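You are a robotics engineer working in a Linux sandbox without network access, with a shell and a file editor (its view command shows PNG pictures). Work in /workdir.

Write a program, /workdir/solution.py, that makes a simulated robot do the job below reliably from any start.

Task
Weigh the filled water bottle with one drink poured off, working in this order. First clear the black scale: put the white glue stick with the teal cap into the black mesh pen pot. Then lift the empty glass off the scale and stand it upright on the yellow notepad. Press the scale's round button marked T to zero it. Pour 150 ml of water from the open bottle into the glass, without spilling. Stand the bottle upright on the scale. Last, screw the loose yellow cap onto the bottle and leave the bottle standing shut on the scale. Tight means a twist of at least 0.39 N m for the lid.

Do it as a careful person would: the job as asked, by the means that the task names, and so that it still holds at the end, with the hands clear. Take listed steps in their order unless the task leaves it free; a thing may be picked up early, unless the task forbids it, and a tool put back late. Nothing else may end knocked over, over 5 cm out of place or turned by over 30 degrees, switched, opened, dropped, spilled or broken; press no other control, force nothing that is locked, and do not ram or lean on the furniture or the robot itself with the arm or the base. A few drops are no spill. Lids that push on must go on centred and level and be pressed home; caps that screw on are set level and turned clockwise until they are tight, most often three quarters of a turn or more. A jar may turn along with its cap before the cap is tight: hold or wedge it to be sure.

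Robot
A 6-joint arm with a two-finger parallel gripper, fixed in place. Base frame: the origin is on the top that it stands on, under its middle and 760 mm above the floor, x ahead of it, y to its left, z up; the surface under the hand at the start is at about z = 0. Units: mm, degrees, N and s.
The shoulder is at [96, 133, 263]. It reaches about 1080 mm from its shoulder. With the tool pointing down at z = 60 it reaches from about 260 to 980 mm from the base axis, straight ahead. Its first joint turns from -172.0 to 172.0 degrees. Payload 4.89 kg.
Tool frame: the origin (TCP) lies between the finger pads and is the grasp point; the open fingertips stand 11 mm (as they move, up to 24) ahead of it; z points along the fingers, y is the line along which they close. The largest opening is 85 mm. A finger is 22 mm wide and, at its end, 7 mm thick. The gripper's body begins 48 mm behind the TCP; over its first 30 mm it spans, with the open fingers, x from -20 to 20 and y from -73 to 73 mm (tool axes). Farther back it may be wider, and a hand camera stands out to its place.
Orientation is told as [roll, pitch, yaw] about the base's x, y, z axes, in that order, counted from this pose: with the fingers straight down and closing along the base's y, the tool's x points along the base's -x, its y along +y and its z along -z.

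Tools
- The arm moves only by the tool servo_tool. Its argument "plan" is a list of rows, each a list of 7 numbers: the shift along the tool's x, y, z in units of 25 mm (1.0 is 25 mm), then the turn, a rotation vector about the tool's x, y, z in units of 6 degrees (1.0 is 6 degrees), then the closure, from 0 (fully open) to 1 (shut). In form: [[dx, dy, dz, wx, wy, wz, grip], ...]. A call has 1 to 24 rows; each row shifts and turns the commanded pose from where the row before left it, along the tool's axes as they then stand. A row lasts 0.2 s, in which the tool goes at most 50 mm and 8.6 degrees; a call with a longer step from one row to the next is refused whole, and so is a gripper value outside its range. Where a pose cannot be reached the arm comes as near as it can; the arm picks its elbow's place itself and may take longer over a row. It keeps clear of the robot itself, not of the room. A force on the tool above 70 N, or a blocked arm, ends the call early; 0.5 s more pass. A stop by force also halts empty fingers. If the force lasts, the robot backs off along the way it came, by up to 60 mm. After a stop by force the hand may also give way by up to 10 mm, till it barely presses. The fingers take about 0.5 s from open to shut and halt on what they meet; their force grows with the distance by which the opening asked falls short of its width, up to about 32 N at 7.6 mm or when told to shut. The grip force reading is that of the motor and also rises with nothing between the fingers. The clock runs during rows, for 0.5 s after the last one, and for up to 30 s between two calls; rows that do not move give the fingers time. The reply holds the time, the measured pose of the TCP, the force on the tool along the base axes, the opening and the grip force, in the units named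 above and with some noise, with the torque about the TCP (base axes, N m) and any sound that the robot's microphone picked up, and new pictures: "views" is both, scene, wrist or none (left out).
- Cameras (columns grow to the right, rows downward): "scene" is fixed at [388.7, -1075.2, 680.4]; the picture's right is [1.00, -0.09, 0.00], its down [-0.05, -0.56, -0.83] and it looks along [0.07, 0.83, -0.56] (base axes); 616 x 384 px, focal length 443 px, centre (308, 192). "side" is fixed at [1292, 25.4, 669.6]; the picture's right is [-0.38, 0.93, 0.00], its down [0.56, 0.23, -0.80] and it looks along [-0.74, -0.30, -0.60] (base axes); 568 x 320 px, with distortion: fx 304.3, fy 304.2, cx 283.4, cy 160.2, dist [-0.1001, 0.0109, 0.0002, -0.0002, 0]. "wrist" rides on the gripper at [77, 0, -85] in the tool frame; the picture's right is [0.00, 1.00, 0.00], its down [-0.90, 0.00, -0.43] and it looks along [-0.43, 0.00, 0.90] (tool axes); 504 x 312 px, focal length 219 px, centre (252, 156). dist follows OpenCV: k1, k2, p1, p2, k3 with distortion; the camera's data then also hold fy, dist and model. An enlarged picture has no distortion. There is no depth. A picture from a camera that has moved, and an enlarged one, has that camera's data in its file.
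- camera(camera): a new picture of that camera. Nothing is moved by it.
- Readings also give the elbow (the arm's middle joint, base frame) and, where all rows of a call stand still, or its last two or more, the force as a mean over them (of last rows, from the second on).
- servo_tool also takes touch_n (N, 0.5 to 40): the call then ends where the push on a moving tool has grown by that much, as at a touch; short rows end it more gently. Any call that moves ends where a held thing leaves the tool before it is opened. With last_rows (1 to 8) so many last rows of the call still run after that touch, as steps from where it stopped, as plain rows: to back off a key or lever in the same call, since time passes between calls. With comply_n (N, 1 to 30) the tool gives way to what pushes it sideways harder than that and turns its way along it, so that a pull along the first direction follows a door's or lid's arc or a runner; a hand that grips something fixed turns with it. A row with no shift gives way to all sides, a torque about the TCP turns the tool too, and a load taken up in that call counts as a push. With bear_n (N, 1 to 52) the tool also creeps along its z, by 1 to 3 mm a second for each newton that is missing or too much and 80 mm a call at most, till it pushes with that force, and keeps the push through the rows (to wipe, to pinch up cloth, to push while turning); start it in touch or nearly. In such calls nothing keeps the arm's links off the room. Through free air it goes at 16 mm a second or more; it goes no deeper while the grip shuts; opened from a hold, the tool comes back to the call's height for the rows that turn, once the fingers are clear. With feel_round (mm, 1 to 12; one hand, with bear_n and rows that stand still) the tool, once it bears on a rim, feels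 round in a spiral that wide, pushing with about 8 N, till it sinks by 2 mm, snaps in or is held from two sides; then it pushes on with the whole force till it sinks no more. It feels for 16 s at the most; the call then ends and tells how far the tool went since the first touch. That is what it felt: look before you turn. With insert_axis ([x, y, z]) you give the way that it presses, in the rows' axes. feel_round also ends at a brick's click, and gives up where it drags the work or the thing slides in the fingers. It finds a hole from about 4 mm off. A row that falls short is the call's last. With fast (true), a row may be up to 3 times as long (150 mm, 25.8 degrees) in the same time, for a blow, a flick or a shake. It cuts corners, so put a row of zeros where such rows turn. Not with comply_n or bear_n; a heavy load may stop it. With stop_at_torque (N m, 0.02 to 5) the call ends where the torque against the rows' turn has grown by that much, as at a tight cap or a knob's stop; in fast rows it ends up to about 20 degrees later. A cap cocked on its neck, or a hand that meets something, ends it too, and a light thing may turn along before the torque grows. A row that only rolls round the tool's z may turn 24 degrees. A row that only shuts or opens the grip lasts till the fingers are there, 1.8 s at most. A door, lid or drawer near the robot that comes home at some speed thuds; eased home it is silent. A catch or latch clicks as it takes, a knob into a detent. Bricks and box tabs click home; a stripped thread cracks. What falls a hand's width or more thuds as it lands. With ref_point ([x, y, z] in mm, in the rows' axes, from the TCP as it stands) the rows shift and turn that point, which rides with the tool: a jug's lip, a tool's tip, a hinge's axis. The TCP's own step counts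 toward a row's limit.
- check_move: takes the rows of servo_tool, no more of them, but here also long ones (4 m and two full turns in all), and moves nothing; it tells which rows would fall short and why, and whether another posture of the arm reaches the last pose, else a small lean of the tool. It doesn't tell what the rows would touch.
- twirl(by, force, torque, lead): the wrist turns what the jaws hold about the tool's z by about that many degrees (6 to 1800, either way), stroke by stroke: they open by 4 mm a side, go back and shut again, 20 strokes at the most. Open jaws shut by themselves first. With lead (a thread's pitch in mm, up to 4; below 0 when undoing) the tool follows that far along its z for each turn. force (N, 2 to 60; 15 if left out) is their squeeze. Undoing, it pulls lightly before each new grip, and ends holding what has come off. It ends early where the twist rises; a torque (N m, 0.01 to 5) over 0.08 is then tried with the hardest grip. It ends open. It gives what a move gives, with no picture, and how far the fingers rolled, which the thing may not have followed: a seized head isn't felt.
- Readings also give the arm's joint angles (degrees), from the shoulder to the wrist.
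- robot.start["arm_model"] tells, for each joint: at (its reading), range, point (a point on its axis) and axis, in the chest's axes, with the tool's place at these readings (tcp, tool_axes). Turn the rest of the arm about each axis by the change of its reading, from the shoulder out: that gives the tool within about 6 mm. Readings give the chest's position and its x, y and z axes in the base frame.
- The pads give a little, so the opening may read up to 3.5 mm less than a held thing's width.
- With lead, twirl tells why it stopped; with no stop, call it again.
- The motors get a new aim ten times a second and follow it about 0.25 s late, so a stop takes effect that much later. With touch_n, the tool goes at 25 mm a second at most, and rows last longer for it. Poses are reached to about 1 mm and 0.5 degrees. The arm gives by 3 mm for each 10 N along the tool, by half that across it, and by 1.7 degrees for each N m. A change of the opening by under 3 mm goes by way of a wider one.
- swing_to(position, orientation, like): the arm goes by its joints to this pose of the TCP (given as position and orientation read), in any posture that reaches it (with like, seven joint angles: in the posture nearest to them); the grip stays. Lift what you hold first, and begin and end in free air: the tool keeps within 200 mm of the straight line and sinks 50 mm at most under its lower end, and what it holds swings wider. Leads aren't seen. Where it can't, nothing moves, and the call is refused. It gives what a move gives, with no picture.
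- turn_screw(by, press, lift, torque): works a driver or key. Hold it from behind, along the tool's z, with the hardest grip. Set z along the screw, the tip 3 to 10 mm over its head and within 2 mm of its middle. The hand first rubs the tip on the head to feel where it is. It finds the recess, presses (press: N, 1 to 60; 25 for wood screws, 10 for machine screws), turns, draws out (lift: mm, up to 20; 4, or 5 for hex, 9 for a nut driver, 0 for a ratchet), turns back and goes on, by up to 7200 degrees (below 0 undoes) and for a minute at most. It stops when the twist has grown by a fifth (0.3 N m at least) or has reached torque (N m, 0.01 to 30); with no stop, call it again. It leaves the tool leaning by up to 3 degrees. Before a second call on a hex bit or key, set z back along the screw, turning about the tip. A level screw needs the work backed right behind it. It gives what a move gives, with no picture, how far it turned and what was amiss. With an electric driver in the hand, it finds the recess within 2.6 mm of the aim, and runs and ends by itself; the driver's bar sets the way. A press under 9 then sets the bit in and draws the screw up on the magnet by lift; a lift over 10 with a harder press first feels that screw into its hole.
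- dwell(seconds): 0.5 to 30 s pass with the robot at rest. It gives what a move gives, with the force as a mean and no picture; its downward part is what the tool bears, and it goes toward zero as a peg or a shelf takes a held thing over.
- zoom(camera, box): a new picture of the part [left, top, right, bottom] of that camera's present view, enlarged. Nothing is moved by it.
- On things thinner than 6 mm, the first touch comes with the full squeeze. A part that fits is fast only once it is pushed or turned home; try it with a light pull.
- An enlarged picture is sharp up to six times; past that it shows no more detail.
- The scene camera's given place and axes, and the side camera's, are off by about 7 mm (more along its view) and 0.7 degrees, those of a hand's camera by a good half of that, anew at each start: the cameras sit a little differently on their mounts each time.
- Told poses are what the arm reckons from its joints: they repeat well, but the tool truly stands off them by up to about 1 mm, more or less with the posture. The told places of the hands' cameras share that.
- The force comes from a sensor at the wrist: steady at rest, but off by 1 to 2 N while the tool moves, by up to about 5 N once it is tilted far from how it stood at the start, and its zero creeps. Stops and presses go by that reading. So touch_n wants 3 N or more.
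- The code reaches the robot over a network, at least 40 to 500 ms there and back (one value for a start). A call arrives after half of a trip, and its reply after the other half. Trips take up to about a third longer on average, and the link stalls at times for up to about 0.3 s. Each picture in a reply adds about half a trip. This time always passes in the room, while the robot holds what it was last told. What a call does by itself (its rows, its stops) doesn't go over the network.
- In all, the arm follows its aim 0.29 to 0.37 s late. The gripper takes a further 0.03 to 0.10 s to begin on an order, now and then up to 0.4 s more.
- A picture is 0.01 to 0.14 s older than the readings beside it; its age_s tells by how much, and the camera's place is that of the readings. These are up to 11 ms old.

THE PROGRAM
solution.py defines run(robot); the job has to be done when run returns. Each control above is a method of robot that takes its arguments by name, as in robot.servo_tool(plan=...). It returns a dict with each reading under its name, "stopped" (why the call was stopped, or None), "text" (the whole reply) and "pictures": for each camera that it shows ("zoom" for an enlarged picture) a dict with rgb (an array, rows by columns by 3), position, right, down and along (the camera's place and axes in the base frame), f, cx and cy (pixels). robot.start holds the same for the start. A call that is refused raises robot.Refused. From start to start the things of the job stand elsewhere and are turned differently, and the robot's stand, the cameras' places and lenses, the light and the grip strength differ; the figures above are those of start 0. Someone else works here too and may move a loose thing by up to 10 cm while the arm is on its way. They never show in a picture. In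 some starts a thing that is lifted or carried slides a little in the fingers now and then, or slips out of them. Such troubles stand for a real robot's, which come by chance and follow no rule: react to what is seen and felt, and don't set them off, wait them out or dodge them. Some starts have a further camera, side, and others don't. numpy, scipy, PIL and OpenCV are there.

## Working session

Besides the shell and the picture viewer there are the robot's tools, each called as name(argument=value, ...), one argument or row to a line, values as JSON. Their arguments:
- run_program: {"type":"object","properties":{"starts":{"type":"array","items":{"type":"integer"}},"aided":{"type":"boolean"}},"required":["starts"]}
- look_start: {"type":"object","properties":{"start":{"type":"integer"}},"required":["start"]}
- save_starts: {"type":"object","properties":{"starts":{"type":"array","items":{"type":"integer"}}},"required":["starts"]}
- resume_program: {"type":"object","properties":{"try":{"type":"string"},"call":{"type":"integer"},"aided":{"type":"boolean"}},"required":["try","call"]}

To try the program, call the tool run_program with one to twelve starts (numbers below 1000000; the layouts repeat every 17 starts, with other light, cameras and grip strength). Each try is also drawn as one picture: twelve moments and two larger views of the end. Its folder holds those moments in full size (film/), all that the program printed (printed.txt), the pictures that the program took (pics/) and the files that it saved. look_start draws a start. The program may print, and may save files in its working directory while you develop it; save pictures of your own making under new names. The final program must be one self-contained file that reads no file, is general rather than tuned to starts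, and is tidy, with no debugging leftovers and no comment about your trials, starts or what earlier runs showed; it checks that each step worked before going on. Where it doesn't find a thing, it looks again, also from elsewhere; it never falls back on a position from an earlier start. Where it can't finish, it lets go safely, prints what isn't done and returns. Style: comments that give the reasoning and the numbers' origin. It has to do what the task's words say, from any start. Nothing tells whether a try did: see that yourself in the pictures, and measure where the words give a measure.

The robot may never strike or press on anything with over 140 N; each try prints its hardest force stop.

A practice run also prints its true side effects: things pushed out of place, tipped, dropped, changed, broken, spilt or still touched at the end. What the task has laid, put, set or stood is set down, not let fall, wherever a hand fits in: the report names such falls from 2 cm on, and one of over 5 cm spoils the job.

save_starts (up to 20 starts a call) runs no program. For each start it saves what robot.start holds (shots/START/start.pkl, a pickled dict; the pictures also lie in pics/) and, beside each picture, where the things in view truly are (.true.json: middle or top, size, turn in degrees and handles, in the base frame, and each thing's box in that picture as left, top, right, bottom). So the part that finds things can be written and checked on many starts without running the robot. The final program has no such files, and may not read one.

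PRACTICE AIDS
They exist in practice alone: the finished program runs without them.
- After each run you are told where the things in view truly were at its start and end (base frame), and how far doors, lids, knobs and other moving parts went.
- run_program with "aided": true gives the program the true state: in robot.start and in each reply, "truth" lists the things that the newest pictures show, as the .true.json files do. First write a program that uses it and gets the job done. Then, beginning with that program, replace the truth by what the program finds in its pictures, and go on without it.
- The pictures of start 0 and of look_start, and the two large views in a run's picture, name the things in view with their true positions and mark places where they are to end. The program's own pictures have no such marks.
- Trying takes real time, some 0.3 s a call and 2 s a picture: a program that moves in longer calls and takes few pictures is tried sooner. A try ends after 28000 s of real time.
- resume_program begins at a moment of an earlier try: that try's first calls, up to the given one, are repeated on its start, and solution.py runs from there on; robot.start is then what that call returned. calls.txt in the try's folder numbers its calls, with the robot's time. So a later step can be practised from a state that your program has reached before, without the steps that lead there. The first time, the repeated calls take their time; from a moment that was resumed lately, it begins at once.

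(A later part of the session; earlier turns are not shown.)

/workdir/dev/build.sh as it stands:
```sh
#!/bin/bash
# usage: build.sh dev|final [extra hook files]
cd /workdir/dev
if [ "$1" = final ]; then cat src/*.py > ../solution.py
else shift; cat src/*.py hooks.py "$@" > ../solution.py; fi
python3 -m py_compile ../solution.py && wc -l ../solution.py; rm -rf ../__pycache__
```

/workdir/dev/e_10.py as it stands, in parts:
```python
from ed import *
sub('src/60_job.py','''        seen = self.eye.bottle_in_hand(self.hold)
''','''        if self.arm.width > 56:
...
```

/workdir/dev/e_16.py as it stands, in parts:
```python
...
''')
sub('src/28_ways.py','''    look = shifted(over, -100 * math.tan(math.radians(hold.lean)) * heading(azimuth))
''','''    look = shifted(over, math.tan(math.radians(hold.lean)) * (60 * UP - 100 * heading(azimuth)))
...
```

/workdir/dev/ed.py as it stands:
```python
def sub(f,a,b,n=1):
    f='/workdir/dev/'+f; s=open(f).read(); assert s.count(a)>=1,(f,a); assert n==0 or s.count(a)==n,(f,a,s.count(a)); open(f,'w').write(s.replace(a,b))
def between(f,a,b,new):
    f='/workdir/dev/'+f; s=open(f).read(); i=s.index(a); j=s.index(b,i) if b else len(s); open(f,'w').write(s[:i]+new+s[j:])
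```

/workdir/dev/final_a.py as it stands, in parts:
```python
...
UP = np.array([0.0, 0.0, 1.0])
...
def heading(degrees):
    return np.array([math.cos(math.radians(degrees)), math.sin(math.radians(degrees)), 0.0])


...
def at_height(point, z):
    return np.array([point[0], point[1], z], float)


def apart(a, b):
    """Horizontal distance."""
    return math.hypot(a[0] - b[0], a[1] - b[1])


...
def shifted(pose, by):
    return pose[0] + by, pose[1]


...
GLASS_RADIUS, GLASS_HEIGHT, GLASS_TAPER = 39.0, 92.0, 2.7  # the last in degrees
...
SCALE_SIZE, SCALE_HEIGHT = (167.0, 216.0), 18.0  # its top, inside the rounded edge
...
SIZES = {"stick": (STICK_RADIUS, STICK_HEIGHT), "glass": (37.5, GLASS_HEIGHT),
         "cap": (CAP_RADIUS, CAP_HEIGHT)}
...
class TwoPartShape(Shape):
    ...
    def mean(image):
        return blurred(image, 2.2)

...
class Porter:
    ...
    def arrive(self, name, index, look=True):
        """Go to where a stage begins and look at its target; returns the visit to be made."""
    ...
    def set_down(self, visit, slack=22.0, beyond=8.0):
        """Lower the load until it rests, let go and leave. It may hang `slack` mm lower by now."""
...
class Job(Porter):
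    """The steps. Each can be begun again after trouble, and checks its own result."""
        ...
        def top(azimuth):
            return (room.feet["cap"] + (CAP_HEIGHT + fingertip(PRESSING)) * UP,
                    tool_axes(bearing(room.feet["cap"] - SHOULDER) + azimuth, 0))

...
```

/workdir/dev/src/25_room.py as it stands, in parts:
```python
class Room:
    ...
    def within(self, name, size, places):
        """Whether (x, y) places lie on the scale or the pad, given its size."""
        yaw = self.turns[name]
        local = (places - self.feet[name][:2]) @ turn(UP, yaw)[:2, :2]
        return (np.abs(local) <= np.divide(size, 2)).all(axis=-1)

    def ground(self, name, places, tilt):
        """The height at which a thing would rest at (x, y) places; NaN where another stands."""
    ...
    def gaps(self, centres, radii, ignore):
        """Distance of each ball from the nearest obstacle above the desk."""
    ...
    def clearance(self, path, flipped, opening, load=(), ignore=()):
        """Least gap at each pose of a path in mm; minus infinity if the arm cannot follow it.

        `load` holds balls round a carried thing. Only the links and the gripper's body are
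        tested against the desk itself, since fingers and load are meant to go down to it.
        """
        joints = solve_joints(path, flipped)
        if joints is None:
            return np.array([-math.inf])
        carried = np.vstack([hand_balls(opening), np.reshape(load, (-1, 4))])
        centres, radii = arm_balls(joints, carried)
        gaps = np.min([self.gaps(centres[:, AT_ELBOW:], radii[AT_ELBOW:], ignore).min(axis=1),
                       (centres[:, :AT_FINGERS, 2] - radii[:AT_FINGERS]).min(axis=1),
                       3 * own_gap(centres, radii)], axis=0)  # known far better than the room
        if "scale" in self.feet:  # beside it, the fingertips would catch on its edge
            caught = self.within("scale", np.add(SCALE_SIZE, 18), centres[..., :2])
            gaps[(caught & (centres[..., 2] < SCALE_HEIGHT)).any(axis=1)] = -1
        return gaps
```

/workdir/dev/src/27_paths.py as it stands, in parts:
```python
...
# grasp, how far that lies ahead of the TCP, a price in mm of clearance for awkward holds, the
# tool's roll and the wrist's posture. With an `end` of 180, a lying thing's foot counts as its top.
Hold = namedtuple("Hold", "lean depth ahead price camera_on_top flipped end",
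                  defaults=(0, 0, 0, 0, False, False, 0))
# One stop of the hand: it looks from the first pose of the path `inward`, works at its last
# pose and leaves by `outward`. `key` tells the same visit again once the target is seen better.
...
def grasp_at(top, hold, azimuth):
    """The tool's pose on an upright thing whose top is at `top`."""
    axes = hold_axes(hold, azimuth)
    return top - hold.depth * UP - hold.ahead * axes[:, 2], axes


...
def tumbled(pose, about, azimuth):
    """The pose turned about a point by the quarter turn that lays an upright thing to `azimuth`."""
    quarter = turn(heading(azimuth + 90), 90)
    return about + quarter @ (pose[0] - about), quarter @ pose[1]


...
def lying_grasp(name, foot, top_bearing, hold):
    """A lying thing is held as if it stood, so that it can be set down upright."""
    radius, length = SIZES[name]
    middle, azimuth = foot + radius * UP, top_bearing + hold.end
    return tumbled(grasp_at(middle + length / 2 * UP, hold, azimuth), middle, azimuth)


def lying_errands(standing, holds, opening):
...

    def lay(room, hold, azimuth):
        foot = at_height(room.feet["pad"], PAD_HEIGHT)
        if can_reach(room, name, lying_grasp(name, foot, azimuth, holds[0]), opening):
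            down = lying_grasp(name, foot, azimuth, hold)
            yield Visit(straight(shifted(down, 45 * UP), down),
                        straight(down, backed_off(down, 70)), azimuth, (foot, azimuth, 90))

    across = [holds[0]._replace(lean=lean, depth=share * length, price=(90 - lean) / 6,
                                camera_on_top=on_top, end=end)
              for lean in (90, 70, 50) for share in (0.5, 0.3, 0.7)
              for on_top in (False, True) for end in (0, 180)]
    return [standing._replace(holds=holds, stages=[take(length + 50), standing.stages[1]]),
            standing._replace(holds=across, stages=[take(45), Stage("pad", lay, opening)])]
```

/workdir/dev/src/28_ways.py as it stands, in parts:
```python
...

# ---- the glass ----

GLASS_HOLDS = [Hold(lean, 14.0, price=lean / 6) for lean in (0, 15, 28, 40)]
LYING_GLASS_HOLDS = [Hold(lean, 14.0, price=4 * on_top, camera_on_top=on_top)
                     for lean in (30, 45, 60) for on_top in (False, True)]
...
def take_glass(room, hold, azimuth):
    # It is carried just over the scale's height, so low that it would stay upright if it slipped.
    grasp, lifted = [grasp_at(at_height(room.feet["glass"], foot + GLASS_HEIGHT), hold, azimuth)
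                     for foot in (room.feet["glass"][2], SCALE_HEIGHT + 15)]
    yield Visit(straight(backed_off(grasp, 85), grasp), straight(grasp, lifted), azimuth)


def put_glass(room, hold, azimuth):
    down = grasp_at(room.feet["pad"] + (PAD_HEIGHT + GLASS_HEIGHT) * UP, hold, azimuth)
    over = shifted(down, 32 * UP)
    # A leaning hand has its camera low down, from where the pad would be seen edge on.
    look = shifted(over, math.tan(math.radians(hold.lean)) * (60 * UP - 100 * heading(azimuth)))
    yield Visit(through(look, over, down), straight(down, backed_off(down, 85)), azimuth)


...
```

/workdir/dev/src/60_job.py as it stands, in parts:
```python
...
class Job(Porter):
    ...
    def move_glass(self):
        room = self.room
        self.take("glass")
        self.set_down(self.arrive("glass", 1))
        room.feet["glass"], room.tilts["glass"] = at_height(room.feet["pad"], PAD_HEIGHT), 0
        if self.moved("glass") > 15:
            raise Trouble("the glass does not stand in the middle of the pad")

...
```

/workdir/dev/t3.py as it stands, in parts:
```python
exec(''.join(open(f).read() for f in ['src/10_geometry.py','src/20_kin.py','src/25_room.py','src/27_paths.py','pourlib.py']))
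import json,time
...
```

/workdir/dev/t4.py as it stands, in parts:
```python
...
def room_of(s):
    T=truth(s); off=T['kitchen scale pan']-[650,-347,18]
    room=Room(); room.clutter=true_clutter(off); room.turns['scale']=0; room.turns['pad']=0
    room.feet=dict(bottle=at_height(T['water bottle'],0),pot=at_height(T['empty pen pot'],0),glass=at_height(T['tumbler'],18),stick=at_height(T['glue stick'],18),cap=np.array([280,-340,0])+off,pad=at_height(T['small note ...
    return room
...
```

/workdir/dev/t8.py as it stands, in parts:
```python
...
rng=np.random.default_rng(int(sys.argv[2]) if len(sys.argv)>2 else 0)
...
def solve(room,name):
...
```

```bash
cd /workdir/dev; cat src/40_views.py src/42_shapes.py | head -360
```

```text
# --------------------------------------------------------------------------
# Pictures. All come from the wrist camera, which can be brought close to things.
# --------------------------------------------------------------------------

def log_colours(rgb):
    """Lightness, yellowness and greenness as logarithms, so that shade shifts only the first.

    Greenness is counted from the line between wood and grey, along which glare moves a colour.
    """
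    red, green, blue = np.log(rgb + 8).transpose(2, 0, 1)
    yellow = (red + green) / 2 - blue
    return np.dstack([(red + green + blue) / 3, yellow, green - red + 0.36 * yellow])


# Colours as boxes (lowest, highest) of log_colours, counted from the desk's wood, which takes out
# the light's strength and cast. Plain grey then lies at a yellowness of -0.7.
COLOURS = {"black": ((-9, -9, -9), (-0.5, -0.35, 0.15)),
           "dark": ((-9, -9, -9), (-0.55, 9, 9)),
           "teal": ((-9, -9, 0.25), (9, -0.75, 9)),
           "pale yellow": ((-0.15, -0.5, 0.06), (9, -0.05, 0.26)),
           "yellow": ((-9, 0.0, 0.08), (9, 9, 9))}
COLOUR_SOFTNESS = np.array([0.3, 0.2, 0.06])
FAINT_EDGE = 0.025  # an edge's strength that the cameras' grain and the wood's figure also reach


def blurred(image, pixels):
    return cv2.GaussianBlur(image, (0, 0), pixels)


def sample(image, places):
    """The image's values at an array (rows, columns, 2) of pixel places; zero outside it."""
    return cv2.remap(image, places.astype(np.float32), None, cv2.INTER_LINEAR)


def finger_parts(opening):
    """Corners (tool axes) of the blocks that enclose each finger's pad and the links behind it."""
    tip, half = fingertip(opening), opening / 2
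    pad = list(itertools.product((-12, 12), (half - 1, half + 13), (tip + 1, tip - 38)))
    links = [(x, y, z) for x in (-20, 20) for y, z in
             ((half - 3, tip - 40), (half + 18, tip - 36), (half / 2 + 56, tip - 60), (0, -62))]
    return [np.multiply(part, (1, side, 1)) for part in (pad, links) for side in (-1, 1)]


class View:
    """A picture with the pose of the tool that took it, prepared for matching shapes."""

    def __init__(self, picture, tool):
        self.rgb, self.tool = picture["rgb"], tool
        self.f, self.middle = picture["f"], np.array([picture["cx"], picture["cy"]]) - 0.5
        self.colours = log_colours(blurred(np.float32(self.rgb), 0.7))
        self.free = np.ones(self.rgb.shape[:2], np.float32)  # 0 where hand or load hide the room
        self.position = self.axes = self.wood = None
        self.maps = {}

    def mount(self, pose):
        """Place the camera, given its pose in the tool frame."""
        self.position, self.axes = self.tool[0] + self.tool[1] @ pose[0], self.tool[1] @ pose[1]

    def hide(self, parts):
        """Blank what lies behind blocks that ride on the tool, each given by its corners."""
        for part in parts:
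            corners = self.project(self.tool[0] + part @ self.tool[1].T).astype(np.int32)
            cv2.fillConvexPoly(self.free, cv2.convexHull(corners), 0.0)

    def project(self, points):
        """Pixel places of points; those behind the camera land far outside the picture."""
        local = (points - self.position) @ self.axes
        depth = local[..., 2:]
        places = self.middle + self.f * local[..., :2] / np.maximum(depth, 5)
        return np.where(depth > 5, places, -9000)

    def edges(self, blur):
        """Per pixel the edge's direction as a doubled angle, of length near 1 where it is clear.

        Doubling makes dark-to-light edges, light-to-dark edges and thin lines all count alike.
        The strength levels off, so that a faint rim weighs nearly as much as a bright glint.
        """
        if blur not in self.maps:
            smooth = blurred(self.colours * np.float32([1, 0.8, 1.2]), 0.6 * blur)
            down, right = np.gradient(smooth * blur, axis=(0, 1))
            cos, sin, energy = [blurred(part.sum(axis=2), 0.7 * blur) for part in (
                right ** 2 - down ** 2, 2 * right * down, right ** 2 + down ** 2)]
            scale = self.free / (0.5 * energy + blurred(energy, 2.5 * blur) + FAINT_EDGE ** 2)
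            self.maps[blur] = np.dstack([cos * scale, sin * scale, self.free])
        return self.maps[blur]

    def likeness(self, colour):
        """Per pixel, from 0 to 1, how well it fits one of COLOURS."""
        if colour not in self.maps:
            low, high = COLOURS[colour]
            inside = np.minimum(self.colours - self.wood - low, high - (self.colours - self.wood))
            fits = np.clip(0.5 + inside / COLOUR_SOFTNESS, 0, 1).min(axis=2)
            self.maps[colour] = np.dstack([fits * self.free, self.free]).astype(np.float32)
        return self.maps[colour]


# --------------------------------------------------------------------------
# Finding things by laying their known shapes over the pictures
# --------------------------------------------------------------------------

# A mark is a point on a thing, in polar form about its upright axis:
# (height, radius, angle, swing, flare, its edge's direction outward, round and up, weight).
# On a round thing angles count from the camera's side, and `swing` adds that share of the angle
# at which the outline lies. This angle depends on `flare`, the wall's widening per mm of height.

def ring(height, radius, weight=1.0, count=20):
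    return [(height, radius, 2 * math.pi * i / count, 0, 0, 0, 1, 0, weight / count)
            for i in range(count)]


def near_arc(height, radius, weight=1.0, count=10):
    return [(height, radius, 0, swing, 0, 0, 1, 0, weight / count)
            for swing in np.linspace(-0.9, 0.9, count)]


def walls(low, high, weight=1.0, count=6):
    """Both outlines between two (height, radius) levels."""
    flare = (high[1] - low[1]) / (high[0] - low[0])
    return [(height, radius, 0, swing, flare, flare, 0, 1, weight / 2 / count)
            for height, radius in np.linspace(low, high, count) for swing in (-1, 1)]


def line(start, end, weight=1.0, count=8):
    dx, dy, dz = np.subtract(end, start) / math.dist(start, end)
    return [(z, math.hypot(x, y), a, 0, 0, dx * math.cos(a) + dy * math.sin(a),
             dy * math.cos(a) - dx * math.sin(a), dz, weight / count)
            for x, y, z in np.linspace(start, end, count) for a in [math.atan2(y, x)]]


def frame(middle, size, height, corner, weight=1.0, count=8):
    """The sides of a level rectangle, less `corner` mm at each end."""
    (x, y), (a, b), marks = middle, np.divide(size, 2), []
    for s in (-1, 1):
        marks += line((x - a + corner, y + s * b, height), (x + a - corner, y + s * b, height),
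                      weight / 4, count)
        marks += line((x + s * a, y - b + corner, height), (x + s * a, y + b - corner, height),
                      weight / 4, count)
    return marks


def spots(points, weight=1.0):
    """Marks for a colour; with a negative weight, the colour should be absent there."""
    return [(z, math.hypot(x, y), math.atan2(y, x), 0, 0, 0, 0, 0, weight / len(points))
            for x, y, z in points]


def circle(height, radius, angles=range(0, 360, 45)):
    return [radius * heading(angle) + height * UP for angle in angles]


def grid(xs, ys, height):
    return [(x, y, height) for x in xs for y in ys]


class Shape:
    """The edges and coloured spots by which a thing is known.

    `grain` is the size in mm of the finest detail that matters: pictures are blurred to it.
    `enough` is the least fit that is believed, about two thirds of a clear sighting's.
    `focus` is the (height, half width) to be enlarged. A shape that is not round has `turns`,
    the bearings worth trying.
    """

    def __init__(self, edges, colours=None, grain=1.0, enough=0.0, focus=None, turns=None):
        self.edges = np.array(edges, float)
        self.colours = {name: np.array(marks, float) for name, marks in (colours or {}).items()}
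        self.grain, self.enough, self.focus, self.turns = grain, enough, focus, turns

    def place(self, marks, view, feet, axes):
        """Points and directions of the marks for an array of poses, and their weights."""
        height, radius, angle, swing, flare, outward, around, up, weight = marks.T
        angle, weight = np.tile(angle, (len(feet), 1)), np.tile(weight, (len(feet), 1))
        if self.turns is None:
            x, y, z = np.einsum("ni,nij->jn", view.position - feet, axes)[:, :, None]
            share = (radius + flare * (z - height)) / (np.hypot(x, y) + 1e-6)
            outline = np.arccos(np.clip(share, -1, 1))
            angle += np.arctan2(y, x) + swing * outline
            weight *= np.where(swing == 0, 1, np.minimum(outline, 1))  # from above no wall shows
        cos, sin, into_base = np.cos(angle), np.sin(angle), axes.transpose(0, 2, 1)
        points = np.dstack([radius * cos, radius * sin, height + 0 * cos])
        ways = np.dstack([outward * cos - around * sin, outward * sin + around * cos, up + 0 * cos])
        return feet[:, None] + points @ into_base, ways @ into_base, weight

    def edge_fit(self, views, feet, axes, grain):
        """For each pose, near 1 if the pictures have edges all along the shape's, 0 by chance."""
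        total, seen = 0, 0.25 * self.edges[:, -1].sum()  # little in view is little evidence
        for view in views:
            points, ways, weight = self.place(self.edges, view, feet, axes)
            places = view.project(points)
            du, dv = np.moveaxis(view.project(points + 0.1 * ways) - places, -1, 0)
            pixels = grain * view.f / np.linalg.norm(np.nan_to_num(points[0, 0]) - view.position)
            found = sample(view.edges(min(max(round(pixels), 1), 5)), places)
            along = found[..., 0] * (dv ** 2 - du ** 2) - found[..., 1] * 2 * du * dv
            total += (weight * along / (du ** 2 + dv ** 2 + 1e-12)).sum(axis=1)
            seen += (weight * found[..., 2]).sum(axis=1)
        return total / seen

    def colour_fit(self, views, feet, axes):
        """For each pose, up to 1 if the colours are where they belong and nowhere else."""
        total, seen = np.zeros(len(feet)), 0.25
        for view, (colour, marks) in itertools.product(views, self.colours.items()):
            points, _, weight = self.place(marks, view, feet, axes)
            found = sample(view.likeness(colour), view.project(points))
            total += (weight * found[..., 0]).sum(axis=1)
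            seen += (np.maximum(weight, 0) * found[..., 1]).sum(axis=1)
        return total / seen

    def best_pose(self, views, poses, ranges, steps):
        """The point of a lattice over `ranges` whose poses(points) fits best, and the belief in it.

        Colours sift the lattice first, since they are cheap and change slowly. The few best
        places are then climbed, with the pictures blurred less and less. A belief of 1 will do.
        """
        def fit(points, grain):
            feet, axes = poses(points)
            return np.nan_to_num(self.edge_fit(views, feet, axes, grain)
                                 + 0.5 * self.colour_fit(views, feet, axes))

        def in_parts(function, points):
            return np.concatenate([function(points[i:i + 4000])
                                   for i in range(0, len(points), 4000)])

        steps, peaks = np.array(steps, float), []
        points = np.stack(np.meshgrid(*[np.arange(low, high + 1e-3, step or 1) for (low, high), step
                                        in zip(ranges, steps)]), axis=-1).reshape(-1, len(steps))
        if self.colours and len(points) > 2000:
            sifted = in_parts(lambda p: self.colour_fit(views, *poses(p)), points)
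            points = points[np.argsort(-sifted)[:2000]]
        fits = in_parts(lambda p: fit(p, steps[0] / 1.5), points)
        for _ in range(4):
            start = points[np.argmax(fits)]
            fits[(np.abs(points - start) <= 3 * steps).all(axis=1)] = -9
            near, _ = climb(lambda p: fit(p, 2 * self.grain), start, steps / 2, 2)
            peaks.append(climb(lambda p: fit(p, self.grain), near, steps / 4, 5))
        point, best = max(peaks, key=lambda peak: peak[1])
        return point, best / self.enough


class TwoPartShape(Shape):
    """A faint shape whose parts must both fit, since a straight edge may pass for either one."""

    def __init__(self, one, other, **options):
        super().__init__(one, **options)
        self.other = Shape(other)

    def edge_fit(self, *arguments):
        fits = super().edge_fit(*arguments), self.other.edge_fit(*arguments)
        return np.sqrt(np.maximum(fits, 0).prod(axis=0))


def climb(fit, start, steps, rounds):
    """Maximise fit(array of points) over a shrinking lattice round the best point so far."""
    lattice = np.array(list(itertools.product(*[(0, -s, s) if s else (0,) for s in steps])))
    for size in np.repeat(0.6 ** np.arange(rounds), 2):
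        points = start + size * lattice
        fits = fit(points)
        start = points[np.argmax(fits)]
    return start, fits.max()


# Here an upright cap shows its lit top, and an upturned one the shade of its inner wall.
CAP_FAR_SIDE = circle(CAP_HEIGHT, 8, range(140, 221, 20))

SHAPES = {
    "scale": Shape(
        frame((0, 0), SCALE_SIZE, SCALE_HEIGHT, 20)
        + frame(DISPLAY, DISPLAY_SIZE, SCALE_HEIGHT, 3, 0.5, 4),
        {"black": spots(grid((-70, 70), (-45, 20, 80), SCALE_HEIGHT))
         + spots(grid((-100, 100), (-70, 70), 0) + grid((-50, 50), (-125, 125), 0), -1)
         + spots(grid((-25, 25), (-94, -78), SCALE_HEIGHT), -0.3)},
        grain=2.0, enough=0.8, focus=(SCALE_HEIGHT, 150), turns=360),
    "pad": Shape(
        frame((0, 0), PAD_SIZE, PAD_HEIGHT, 4),
        {"pale yellow": spots(grid((-43, 43), (-54, 0, 54), PAD_HEIGHT))
         + spots(grid((-63, 63), (-40, 40), 0) + grid((-30, 30), (-75, 75), 0), -1)},
        grain=1.6, enough=0.65, focus=(PAD_HEIGHT, 100), turns=180),
    "pot": Shape(
        ring(POT_HEIGHT - 2, POT_RADIUS, 1, 24) + ring(POT_FLOOR, POT_RADIUS, 0.6)
        + walls((10, POT_RADIUS), (90, POT_RADIUS), 0.4),
        {"black": spots(circle(POT_FLOOR, 27))},
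        grain=1.6, enough=0.65, focus=(55, 80)),
    "bottle": Shape(
        near_arc(COLLAR_HEIGHT - 1.9, COLLAR_RADIUS, 0.5) + near_arc(COLLAR_HEIGHT + 1.9, 15.2, 0.5)
        + ring(BOTTLE_HEIGHT - 0.5, 12.2, 0.5) + walls((12, 31.7), (128, 31.7), 0.8, 8)
        + walls((146, 27.5), (182, 14.6), 0.5),
        {"yellow": spots(circle(COLLAR_HEIGHT, COLLAR_RADIUS, range(-80, 81, 20)))
         + spots([(0, 0, BOTTLE_HEIGHT), (22, 0, 160), (12, 20, 190), (12, -20, 190)], -1)},
        grain=0.8, enough=0.38, focus=(COLLAR_HEIGHT, 45)),
    "glass": Shape(
        ring(GLASS_HEIGHT, 38.5, 1, 32) + near_arc(2, 35.7, 0.3) + walls((6, 36), (80, 39.3), 0.5),
        grain=1.2, enough=0.33, focus=(60, 75)),
    "stick": Shape(
        ring(94.5, STICK_RADIUS, 0.6, 12) + near_arc(STICK_HEIGHT - STICK_CAP, STICK_RADIUS, 0.3, 6)
        + near_arc(0.5, STICK_RADIUS, 0.3, 6) + walls((5, STICK_RADIUS), (90, STICK_RADIUS)),
        {"teal": spots(grid([11], (-4, 4), 66) + grid([11], (-4, 4), 88) + grid([6], (-4, 4), 95))
         + spots(circle(STICK_HEIGHT, 22, (-100, 100)) + [(12, 0, 15)], -1)},
        grain=0.8, enough=0.62, focus=(55, 65)),
    "cap": Shape(
        ring(11, 15.2) + near_arc(0, CAP_RADIUS, 0.5) + ring(12.5, 10.3, 0.4, 12),
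        {"yellow": spots(circle(CAP_HEIGHT, 12) + grid([15], (-5, 5), 6))
         + spots(circle(5, 26), -1), "dark": spots(CAP_FAR_SIDE, -0.6)},
        grain=0.5, enough=0.5, focus=(8, 35)),
}

# The other tilts in which a thing may come to rest after a fall. On its side, the glass shows both
# faces of its thick base far better than its rim. On its edge, the cap looks nearly the same from
# either side. Upside down it shows its open end and its pale liner.
FALLEN = {
    "stick": {90: SHAPES["stick"]},
    "glass": {90: TwoPartShape(ring(1.5, 35) + ring(9, 34) + ring(GLASS_HEIGHT, 39, 0.5),
                               walls((12, 36.3), (84, 39.6), count=8), grain=1.2, enough=0.28)},
    "cap": {90: Shape(near_arc(0.5, CAP_RADIUS) + near_arc(12, 15.6)
                      + walls((2, CAP_RADIUS), (11, CAP_RADIUS), 0.7, 3),
                      {"yellow": spots(circle(4, 16, range(-60, 61, 30))
                                       + circle(9, 16, range(-60, 61, 30)))
                       + spots(circle(6.5, 24, (-90, 90)) + [(16, 0, -14), (16, 0, 27)], -1)},
                      grain=0.5, enough=0.8),
            180: Shape(ring(12.5, 15.4) + ring(12.5, 13.8) + near_arc(1.5, 15, 0.4)
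                       + ring(2, 9.9, 0.7, 12),
                       {"yellow": spots(circle(CAP_HEIGHT, 15) + grid([15], (-5, 5), 6))
                        + spots(circle(5, 26), -1) + spots(grid((-5, -1), (-4, 4), 2), -0.5),
                        "dark": spots(CAP_FAR_SIDE, 0.6)},
                       grain=0.5, enough=0.5)},
}

# The glass's rim, and the far edge of the water under it. That edge is seen through the open
# mouth, so no glass bends the line of sight.
RIM = Shape(ring(GLASS_HEIGHT, 38.5, 1, 48), grain=0.9, enough=0.33)
WATER = Shape([(0, 35.3, angle, 0, 0, 0, 1, 0, 1 / 24)
               for angle in np.radians(np.linspace(125, 235, 24))], grain=0.6, enough=0.33)

# The pads of the open fingers, in tool axes: both long edges and both ends of the light side
# that faces the camera, and the tip and far edge of the gripping face.
FINGERS = Shape([mark for s in (-1, 1) for mark in
                 line((11, 49.4 * s, 6), (11, 49.7 * s, -24))
                 + line((11, 44.1 * s, 6), (11, 44.2 * s, -24))
                 + line((11, 44.8 * s, -25.8), (11, 48.3 * s, -25.8), 0.7)
                 + line((10.4, 43.5 * s, 9.7), (10.4, 48.5 * s, 9.7), 0.4)
                 + line((6, 42.4 * s, 10.5), (-6, 42.4 * s, 10.5), 0.7)
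                 + line((-11, 43.1 * s, 5), (-11, 43.0 * s, -22))],
                grain=0.5, enough=0.45, turns=0)
```

```bash
cd /workdir/dev; rm -rf src_old8; cp -r src src_old8; cat > e_17.py <<'EOF'
from ed import *
sub('src/28_ways.py','''    # It is carried just over the scale's height, so low that it would stay upright if it slipped.
    grasp, lifted = [grasp_at(at_height(room.feet["glass"], foot + GLASS_HEIGHT), hold, azimuth)
                     for foot in (room.feet["glass"][2], SCALE_HEIGHT + 15)]
''','''    # It is carried as low as still clears the scale should it slide down to the fingertips.
    grasp, lifted = [grasp_at(at_height(room.feet["glass"], foot + GLASS_HEIGHT), hold, azimuth)
                     for foot in (room.feet["glass"][2], SCALE_HEIGHT + GLASS_SLIDE)]
''')
sub('src/28_ways.py','''GLASS_HOLDS = [''','''GLASS_SLIDE = 32.0  # the grasp's depth and the pads' length ahead of the TCP, with a margin
GLASS_HOLDS = [''',1) if False else None
sub('src/28_ways.py','''# ---- the glass ----

''','''# ---- the glass ----

GLASS_SLIDE = 32.0  # how far it can slide down: the grasp's depth and the fingertips beyond that
''')
sub('src/28_ways.py','''    over = shifted(down, 32 * UP)
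    # A leaning hand has its camera low down, from where the pad would be seen edge on.
    look = shifted(over, math.tan(math.radians(hold.lean)) * (60 * UP - 100 * heading(azimuth)))
''','''    over = shifted(down, (GLASS_SLIDE + 10) * UP)
    # A leaning hand has its camera low down, from where the pad would be seen edge on.
    look = shifted(over, 1.7 * max(hold.lean - 15, 0) * UP
                   - 100 * math.tan(math.radians(hold.lean)) * heading(azimuth))
''')
sub('src/60_job.py','''        self.set_down(self.arrive("glass", 1))''','''        self.set_down(self.arrive("glass", 1), slack=GLASS_SLIDE)''')
EOF
python3 e_17.py; ./build.sh final; python3 lint.py; cat ../runs/033_start211/printed.txt; cat ../runs/033_start211/calls.txt | cut -c1-200 | sed -n 30,110p; cat t8.py; cat offl.py
```

```text
1987 ../solution.py
unused run
unused local cap_load hold
Trouble: what was held has left the fingers
Trouble: there is no clear way to handle the stick
Trouble: there is no clear way to handle the stick
Trouble: there is no clear way to handle the stick
Trouble: the fingers did not close on the stick
Trouble: there is no clear way to handle the stick
Trouble: there is no clear way to handle the stick
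Trouble: there is no clear way to handle the stick
Trouble: there is no clear way to handle the stick
Trouble: there is no clear way to handle the stick
Not done: the glue stick into the pen pot; the glass onto the notepad; zeroing the scale; pouring 150 ml; the bottle onto the scale; screwing the cap tight
30 35.7 s camera
31 37.6 s servo_tool
32 37.7 s camera
33 39.6 s servo_tool
34 39.7 s camera
35 41.6 s servo_tool
36 41.6 s camera
37 73.0 s servo_tool
38 76.8 s servo_tool
39 76.9 s camera
40 77.1 s zoom
41 79.1 s servo_tool
42 79.1 s camera
43 79.3 s zoom
44 80.8 s servo_tool
45 83.7 s servo_tool
46 84.8 s servo_tool
47 86.3 s servo_tool
48 88.4 s servo_tool
49 90.4 s servo_tool
50 91.5 s servo_tool
51 94.3 s servo_tool
52 95.4 s servo_tool
53 99.7 s servo_tool
54 99.8 s camera
55 101.5 s servo_tool
56 101.5 s camera
57 103.2 s servo_tool
58 103.3 s camera
59 105.0 s servo_tool
60 105.0 s camera
61 106.7 s servo_tool
62 106.8 s camera
63 108.5 s servo_tool
64 108.5 s camera
65 110.3 s servo_tool
66 110.3 s camera
67 114.0 s servo_tool
68 117.7 s servo_tool
69 117.8 s camera
70 119.7 s servo_tool
71 119.7 s camera
72 121.7 s servo_tool
73 121.7 s camera
74 123.6 s servo_tool
75 123.7 s camera
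76 131.0 s servo_tool
77 134.7 s servo_tool
78 138.4 s servo_tool
79 138.4 s camera
80 140.2 s servo_tool
81 140.2 s camera
82 141.9 s servo_tool
83 142.0 s camera
84 143.7 s servo_tool
85 143.7 s camera
86 145.4 s servo_tool
87 145.5 s camera
88 147.2 s servo_tool
89 147.2 s camera
90 149.0 s servo_tool
91 149.0 s camera
92 152.8 s servo_tool
93 156.4 s servo_tool
94 156.5 s camera
95 158.4 s servo_tool
96 158.4 s camera
97 160.6 s servo_tool
98 160.6 s camera
99 162.5 s servo_tool
100 162.6 s camera
101 169.1 s servo_tool
102 172.8 s servo_tool
103 176.5 s servo_tool
104 176.5 s camera
105 178.2 s servo_tool
106 178.3 s camera
107 180.0 s servo_tool
108 180.0 s camera
109 181.8 s servo_tool
110 181.8 s camera
exec(open('t4.py').read().split("if __name__")[0])
import io,contextlib
rng=np.random.default_rng(int(sys.argv[2]) if len(sys.argv)>2 else 0)
name=sys.argv[1]; ok=0;n=0;steps=[];T=[]
def solve(room,name):
    log=[]
    for k in range(5):
        for e in ERRANDS[name][room.tilts[name]!=0]:
            out=_pe(room,e,e.holds)
            if out: break
        else: return None,log
        _,h,v=out; log.append((h.lean,round(h.depth),int(h.camera_on_top),h.end,[x.key for x in v]))
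        if v[-1].rest is None: return k+1,log
        room.feet[name],room.turns[name],room.tilts[name]=v[-1].rest
    return None,log
for s in range(17):
  for k in range(3):
    room=room_of(s); F=room.feet; room.tilts={k:0 for k in F}
    places = np.linspace(at_height(room.feet["cap"], 0), room.feet["scale"], 8)[:4]
    room.spares = places[~room.within("pad", np.add(PAD_SIZE, 70), places[:, :2])]
    if name!='stick': del F['stick']
    if name=='cap': F['glass']=at_height(F['pad'],8); F['bottle']=room.on_scale(PAN,18)
    a,b=F[name],F[dict(stick='pot',glass='pad',cap='bottle')[name]]
    while True:
        p=a+(b-a)*rng.uniform()+rng.normal(0,50,3); p[2]=0; az=rng.uniform(-180,180)
        r,l=SIZES[name]; P=np.array([p+heading(az)*t*(l/2-min(r,l/2)*.5) for t in (-1,0,1)])
        g=room.ground(name,P[:,:2],90)
        if p[1]>-480 and np.ptp(g)==0 and room.gaps(P+(g[0]+r)*UP,r,(name,)).min()>0: break
    F[name]=at_height(p,g[0]); room.turns[name]=az; room.tilts[name]=90 if name!='cap' else (0,90,180)[k]
    t=time.time(); n+=1; desc=(s,np.round(F[name]).tolist(),round(az),room.tilts[name],'near',{k:round(apart(v,p)) for k,v in F.items() if k!=name and apart(v,p)<150})
    r,log=solve(room,name); T.append(time.time()-t)
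    if r: ok+=1; steps.append(r)
    if not r or ('-v' in sys.argv and r>1): print('OK ' if r else 'BAD',*desc,log)
print(name,ok,'of',n,np.bincount(steps),'time',round(np.mean(T),1),round(max(T),1))
import json,time,glob,pickle
exec(''.join(open(f).read() for f in sorted(glob.glob('/workdir/dev/%s/[1234]*.py'%__import__('os').environ.get('SRC','src')))))
_pe=plan_errand
def plan_errand(room,errand,holds,first=0,start=None):
    stages=errand.stages[first:]; out=_pe(room,errand,holds,first,start)
    if out is None: raise Trouble('no way')
    _,hold,visits=out
    gaps=[round(visit_clearance(room,errand,s,hold,v)) for s,v in zip(stages,visits)]
    legs=[best_route(room,pose_of(a.outward,-1),pose_of(b.inward,0),hold.flipped,errand.width,errand.load(hold),(errand.name,)) for a,b in zip(visits,visits[1:])]
    print('   #',errand.name,tuple(hold)[:3],int(hold.camera_on_top),int(hold.flipped),hold.end,[v.key for v in visits],gaps,[(round(g),round(p[0][:,2].max())) for g,p in legs])
    return hold,visits
def truth(s):
    return {t['name']:np.array(t.get('centre',t.get('top')),float) for c in ('scene','side','wrist') for t in json.load(open(f'/workdir/shots/{s}/pics/000_{c}.true.json'))['things']}
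def true_clutter(off):
    lamp=np.array([942,-25,346])+off
    pts=[lamp+np.array([r*math.cos(a),r*math.sin(a),h]) for a in np.arange(0,6.3,.2) for r,h in ((80,-40),(80,0),(60,40),(40,100))]
    for (x,y,r,top) in [(465,-120,25,70),(460,-190,25,70),(1162,-73,45,290)]:
        pts+=[off+[x+r*math.cos(a),y+r*math.sin(a),z] for a in np.arange(0,6.3,.5) for z in np.linspace(20,top,8)]
    return cKDTree(pts)
```

```bash
cd /workdir/dev; cat > e_18.py <<'EOF'
from ed import *
sub('src/27_paths.py','''# tool's roll and the wrist's posture. With an `end` of 180, a lying thing's foot counts as its top.
Hold = namedtuple("Hold", "lean depth ahead price camera_on_top flipped end",
                  defaults=(0, 0, 0, 0, False, False, 0))
''','''# tool's roll and the wrist's posture. With an `end` of 180, a lying thing's foot counts as its top;
# `bank` tips the hand sideways about its axis.
Hold = namedtuple("Hold", "lean depth ahead price camera_on_top flipped end bank",
                  defaults=(0, 0, 0, 0, False, False, 0, 0))
''')
sub('src/27_paths.py','''    return tumbled(grasp_at(middle + length / 2 * UP, hold, azimuth), middle, azimuth)
''','''    return tumbled(grasp_at(middle + length / 2 * UP, hold, azimuth + hold.bank), middle, azimuth)
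''')
between('src/27_paths.py','''    across = [''','''    return [standing._replace(holds=holds''','''    # Banked by 20 degrees and 5 mm less deep, one finger passes over the scale's edge, so that
    # a stick that has rolled against it can still be taken by its middle.
    across = [Hold(lean, share * length, holds[0].ahead + abs(bank) / 4,
                   (90 - lean) / 6 + abs(bank) / 2, on_top, end=end, bank=bank)
              for lean, bank in ((90, 0), (70, 0), (50, 0), (90, -20), (90, 20))
              for share in (0.5, 0.3, 0.7) for on_top in (False, True) for end in (0, 180)]
''')
sub('src/25_room.py','np.add(SCALE_SIZE, 18)','np.add(SCALE_SIZE, 24)')
EOF
python3 e_18.py; sed -n 1,40p t4.py
cat > t32.py <<'EOF'
# sticks that have rolled against something
exec(open('t8.py').read().split("for s in range(17)")[0])
from collections import Counter
C=Counter()
for s in range(int(sys.argv[3]),17,2):
  for k in range(4):
    room=room_of(s); F=room.feet; room.tilts={k:0 for k in F}; room.turns.pop('stick',None)
    a,b=F['stick'].copy(),F['pot']
    while True:
        p=a+(b-a)*rng.uniform()+rng.normal(0,50,3); p[2]=0; az=rng.uniform(-180,180); way=heading(az+90)
        r,l=SIZES[name]
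        def free(p):
            P=np.array([p+heading(az)*t*(l/2-6) for t in np.linspace(-1,1,7)])
            if room.gaps(P+r*UP,r,(name,)).min()<0: return min(('pot','bottle','glass','cap'),key=lambda k:apart(F[k],p))
            if room.within('scale',np.add(SCALE_SIZE,29),P[:,:2]).any(): return 'scale'
            if p[1]<-480: return 'edge'
        if free(p): continue
        for _ in range(60):
            hit=free(p+2*way)
            if hit: break
            p=p+2*way
        if hit and hit!='edge': break
    if hit=='scale' and k%2:
        az0=az; az=round(az/90)*90+room.turns['scale']%90
        c=at_height(F['scale'],0)
        while free(p): p=p+(p-c)/np.linalg.norm(p-c)
        for _ in range(100):
            q=p-(p-c)/np.linalg.norm(p-c)
            if free(q): break
            p=q
    F[name]=at_height(p,room.ground(name,p[None,:2],90)[0]); room.turns[name]=az; room.tilts[name]=90
    t=time.time(); desc=(s,hit,np.round(F[name]).tolist(),round(az),'near',{k:round(apart(v,p)) for k,v in F.items() if k!=name and apart(v,p)<150})
    r,log=solve(room,name); T.append(time.time()-t); C[hit,bool(r)]+=1
    if not r: print('BAD',*desc,log)
print(C,round(np.mean(T),1),round(max(T),1))
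EOF
(timeout 560 python3 t32.py stick 0 0 > a.out 2>&1 & timeout 560 python3 t32.py stick 1 1 > b.out 2>&1; wait); cat a.out b.out
```

```text
exec(open('offl.py').read())
import sys
def room_of(s):
    T=truth(s); off=T['kitchen scale pan']-[650,-347,18]
    room=Room(); room.clutter=true_clutter(off); room.turns['scale']=0; room.turns['pad']=0
    room.feet=dict(bottle=at_height(T['water bottle'],0),pot=at_height(T['empty pen pot'],0),glass=at_height(T['tumbler'],18),stick=at_height(T['glue stick'],18),cap=np.array([280,-340,0])+off,pad=at_height(T['small notepad'],0),scale=np.array([650,-365,0])+off)
    return room
if __name__=='__main__':
  for s in range(17):
    room=room_of(s); F=room.feet; print(s); t=time.time()
    try:
        plan_errand(room,STICK,STICK.holds); del F['stick']
        plan_errand(room,GLASS,GLASS.holds); F['glass']=at_height(F['pad'],8)
        plan_errand(room,TARE,TARE.holds)
        plan_errand(room,BOTTLE,BOTTLE.holds); F['bottle']=room.on_scale(PAN,18)
        plan_errand(room,CAP,CAP.holds)
    except Trouble as e: print('TROUBLE',e)
    print('   t',round(time.time()-t,1))
BAD 0 pot [947.0, -394.0, 0.0] 157 near {'pot': 55} []
BAD 2 pot [924.0, -255.0, 0.0] -142 near {'pot': 61, 'pad': 132} []
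BAD 2 pot [887.0, -245.0, 0.0] -87 near {'pot': 86, 'pad': 99} []
BAD 4 pot [1057.0, -440.0, 0.0] -43 near {'pot': 63} []
BAD 4 pot [1107.0, -327.0, 0.0] 112 near {'pot': 64} []
BAD 6 scale [748.0, -412.0, 0.0] 90 near {'pot': 79, 'scale': 109} []
BAD 6 pot [882.0, -440.0, 0.0] 47 near {'pot': 58} []
BAD 6 pot [811.0, -363.0, 0.0] -140 near {'pot': 60} []
BAD 8 pot [767.0, -452.0, 0.0] -98 near {'pot': 86, 'scale': 146} []
BAD 8 pot [857.0, -432.0, 0.0] 62 near {'pot': 60} []
BAD 8 pot [805.0, -477.0, 0.0] -87 near {'pot': 94} []
BAD 10 pot [771.0, -372.0, 0.0] -41 near {'pot': 85} []
BAD 10 scale [703.0, -192.0, 0.0] -180 near {'pot': 107} []
BAD 10 pot [742.0, -202.0, 0.0] -115 near {'pot': 88, 'pad': 144} []
BAD 10 scale [680.0, -192.0, 0.0] -180 near {'pot': 119, 'scale': 147} []
BAD 16 pot [741.0, -308.0, 0.0] -153 near {'pot': 55} []
Counter({('pot', False): 13, ('scale', True): 10, ('pot', True): 10, ('scale', False): 3}) 0.4 2.6
BAD 1 pot [901.0, -455.0, 0.0] -71 near {'pot': 56} []
BAD 1 pot [881.0, -476.0, 0.0] -111 near {'pot': 84} []
BAD 3 pot [940.0, -337.0, 0.0] -86 near {'pot': 76} []
BAD 3 pot [924.0, -396.0, 0.0] -126 near {'pot': 74} []
BAD 7 pot [917.0, -457.0, 0.0] 50 near {'pot': 83} []
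BAD 11 scale [749.0, -333.0, 0.0] 90 near {'pot': 118, 'glass': 144, 'pad': 140, 'scale': 103} []
BAD 15 pot [775.0, -445.0, 0.0] -80 near {'pot': 84, 'glass': 110, 'scale': 149} []
BAD 15 pot [792.0, -317.0, 0.0] -161 near {'pot': 55, 'glass': 132} []
BAD 15 pot [823.0, -314.0, 0.0] 180 near {'pot': 56} []
BAD 15 scale [749.0, -388.0, 0.0] 90 near {'pot': 64, 'glass': 68, 'scale': 101} []
Counter({('scale', True): 13, ('pot', True): 9, ('pot', False): 8, ('scale', False): 2}) 0.3 0.9
```

```bash
cd /workdir/dev; tail -5 ../runs/033_start211/calls.txt; cat > x10.py <<'EOF'
def _init10(self, robot, inner=Job.__init__):
    inner(self, robot); self.room.upset.add('stick')
Job.__init__ = _init10
_att = Job.attempt
Job.attempt = lambda self, step: step.__name__ in ('stow_stick',) and _att(self, step)
ATTEMPTS = 3
EOF
./build.sh dev x10.py; cat disp.py; ls ../runs/033_start204/film
```

```text
284 445.5 s camera
285 447.4 s servo_tool
286 447.5 s camera
287 449.4 s servo_tool
288 449.4 s camera
2093 ../solution.py
from data import *
import sys
ims=[];labs=[]
for run in sys.argv[1:]:
    run=run.rstrip('/').split('/')[-1]
    try: s=load(run,'dev_end')[-1]
    except Exception as e: continue
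    ims.append(cv2.resize(s['pic']['rgb'],(240,150),interpolation=cv2.INTER_AREA)); labs.append(run)
montage(ims,6,labels=labs)
00_0s.png
01_21s.png
02_41s.png
03_88s.png
04_110s.png
05_131s.png
06_148s.png
07_180s.png
08_215s.png
09_255s.png
10_302s.png
11_350s.png
```

resume_program(
  try="033_start211",
  call=288,
  aided=true,
)

```text
start 211: the program ran to its end; ended at 606 s after 93 calls; force stops 0; side effects: none; picture: runs/035_start211/film.png
truly, at the start (base frame, mm): glue stick middle [683.0, -389.0, 67.0], turned -39.0 degrees; empty pen pot middle [924.0, -375.0, 49.0], turned -180.0 degrees; tumbler middle [610.0, -379.0, 64.0], turned 83.0 degrees; small notepad middle [875.0, -135.0, 4.0], turned 3.0 degrees; kitchen scale tare button middle [705.0, -451.0, 19.0], slid to -0.0 (shut 0.0, open 2.0); water bottle middle [360.0, -368.0, 107.0], turned 141.0 degrees; kitchen scale pan top [650.0, -347.0, 18.0], turned 0.0 degrees; purple flower stamp middle [421.0, -8.0, 26.0], turned 75.0 degrees; thank you stamp middle [465.0, -120.0, 35.0], turned -27.0 degrees; blue moon stamp middle [369.0, 8.0, 26.0], turned 50.0 degrees; stamp tray middle [370.0, 0.0, 9.0], turned 0.0 degrees; orange sun stamp middle [317.0, -8.0, 26.0], turned 25.0 degrees; well done stamp middle [460.0, -190.0, 35.0], turned 14.0 degrees
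truly, at the end (base frame, mm): glue stick middle [748.0, -461.0, 12.0], turned -15.0 degrees; empty pen pot middle [924.0, -375.0, 49.0], turned -180.0 degrees; tumbler middle [610.0, -379.0, 64.0], turned 83.0 degrees; small notepad middle [875.0, -135.0, 4.0], turned 3.0 degrees; kitchen scale tare button middle [705.0, -451.0, 19.0], slid to -0.0 (shut 0.0, open 2.0); water bottle middle [360.0, -368.0, 107.0], turned 141.0 degrees; kitchen scale pan top [650.0, -347.0, 18.0], turned 0.0 degrees; kitchen scale middle [650.0, -365.0, 9.0], turned 0.0 degrees
truly, parts that move: kitchen scale tare button slides from 0 (shut) to 2 (open) mm: -0 at the start, -0 to -0 on the way, -0 at the end
Trouble: there is no clear way to handle the stick
Trouble: there is no clear way to handle the stick
Trouble: there is no clear way to handle the stick
Not done: the glue stick into the pen pot; the glass onto the notepad; zeroing the scale; pouring 150 ml; the bottle onto the scale; screwing the cap tight
```

```bash
cd /workdir/runs/035_start211; grep '^#' log.txt | cut -c1-220 | head -40; ls pics | tail -5
```

```text
# STEP stow_stick cpu 0.51 MB 82
# saw scale [648.5, -365.1, 0.0] belief 1.56 err [-1.5, -0.1, 0.0]
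# saw pad [875.4, -147.4, 0.0] belief 2.09 err [-0.2, -1.9, 0.0]
# saw pot [923.4, -376.5, 0.0] belief 1.88 err [-0.6, -1.5, 0.0]
# mount [78.8, -2.4, -76.2] [-25.4, -0.1, 90.0]
# saw scale [648.5, -365.5, 0.0] belief 1.56 err [-1.5, -0.5, 0.0]
# saw pad [875.2, -147.6, 0.0] belief 2.1 err [-0.3, -2.1, 0.0]
# saw pot [923.3, -376.7, 0.0] belief 1.89 err [-0.7, -1.7, 0.0]
# saw bottle [359.2, -367.1, 0.0] belief 1.4 err [-0.8, 0.9, 0.0]
# saw glass [607.7, -379.3, 18.0] belief 1.81 err [-2.3, -0.3, 0.0]
# saw stick [746.5, -463.8, 0.0] belief 1.4 tilt 90 turn 256.03 err [-1.5, -2.8, 0.0]
# saw cap [278.4, -339.1, 0.0] belief 1.4 err [-1.6, 0.9, 0.0]
# clutter 5534
# plan stick none
# plan stick none
# TROUBLE Trouble there is no clear way to handle the stick
# teal False
# saw scale [648.5, -365.5, 0.0] belief 1.56 err [-1.5, -0.5, 0.0]
# saw pad [875.1, -147.5, 0.0] belief 2.08 err [-0.5, -2.1, 0.0]
# saw pot [923.5, -376.8, 0.0] belief 1.89 err [-0.5, -1.8, 0.0]
# saw bottle [359.4, -367.3, 0.0] belief 1.45 err [-0.6, 0.7, 0.0]
# saw glass [608.2, -378.9, 18.0] belief 1.81 err [-1.8, 0.1, 0.0]
# saw stick [747.0, -463.3, 0.0] belief 1.39 tilt 90 turn 255.89 err [-1.0, -2.3, 0.0]
# saw cap [278.4, -339.1, 0.0] belief 1.39 err [-1.6, 0.9, 0.0]
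# plan stick none
# plan stick none
# TROUBLE Trouble there is no clear way to handle the stick
# teal False
# saw scale [648.2, -365.5, 0.0] belief 1.56 err [-1.8, -0.5, 0.0]
# saw pad [875.0, -147.5, 0.0] belief 2.08 err [-0.5, -2.0, 0.0]
# saw pot [923.0, -376.6, 0.0] belief 1.89 err [-1.0, -1.6, 0.0]
# saw bottle [359.3, -367.4, 0.0] belief 1.47 err [-0.7, 0.6, 0.0]
# saw glass [608.2, -378.9, 18.0] belief 1.83 err [-1.8, 0.1, 0.0]
# saw stick [746.7, -463.8, 0.0] belief 1.43 tilt 90 turn 255.7 err [-1.3, -2.8, 0.0]
# saw cap [278.5, -339.5, 0.0] belief 1.39 err [-1.5, 0.5, 0.0]
# plan stick none
# plan stick none
# TROUBLE Trouble there is no clear way to handle the stick
# END {'stick': ([748.0, -461.0, 12.0], 90), 'pot': ([924.0, -375.0, 49.0], 0), 'glass': ([610.0, -379.0, 64.0], 0), 'pad': ([875.0, -135.0, 4.0], 0), 'bottle': ([360.0, -368.0, 107.0], 0), 'cap': ([280.0, -340.0, 7.0], 
418_scene.png
420_scene.json
420_scene.png
421_zoom.json
421_zoom.png
```

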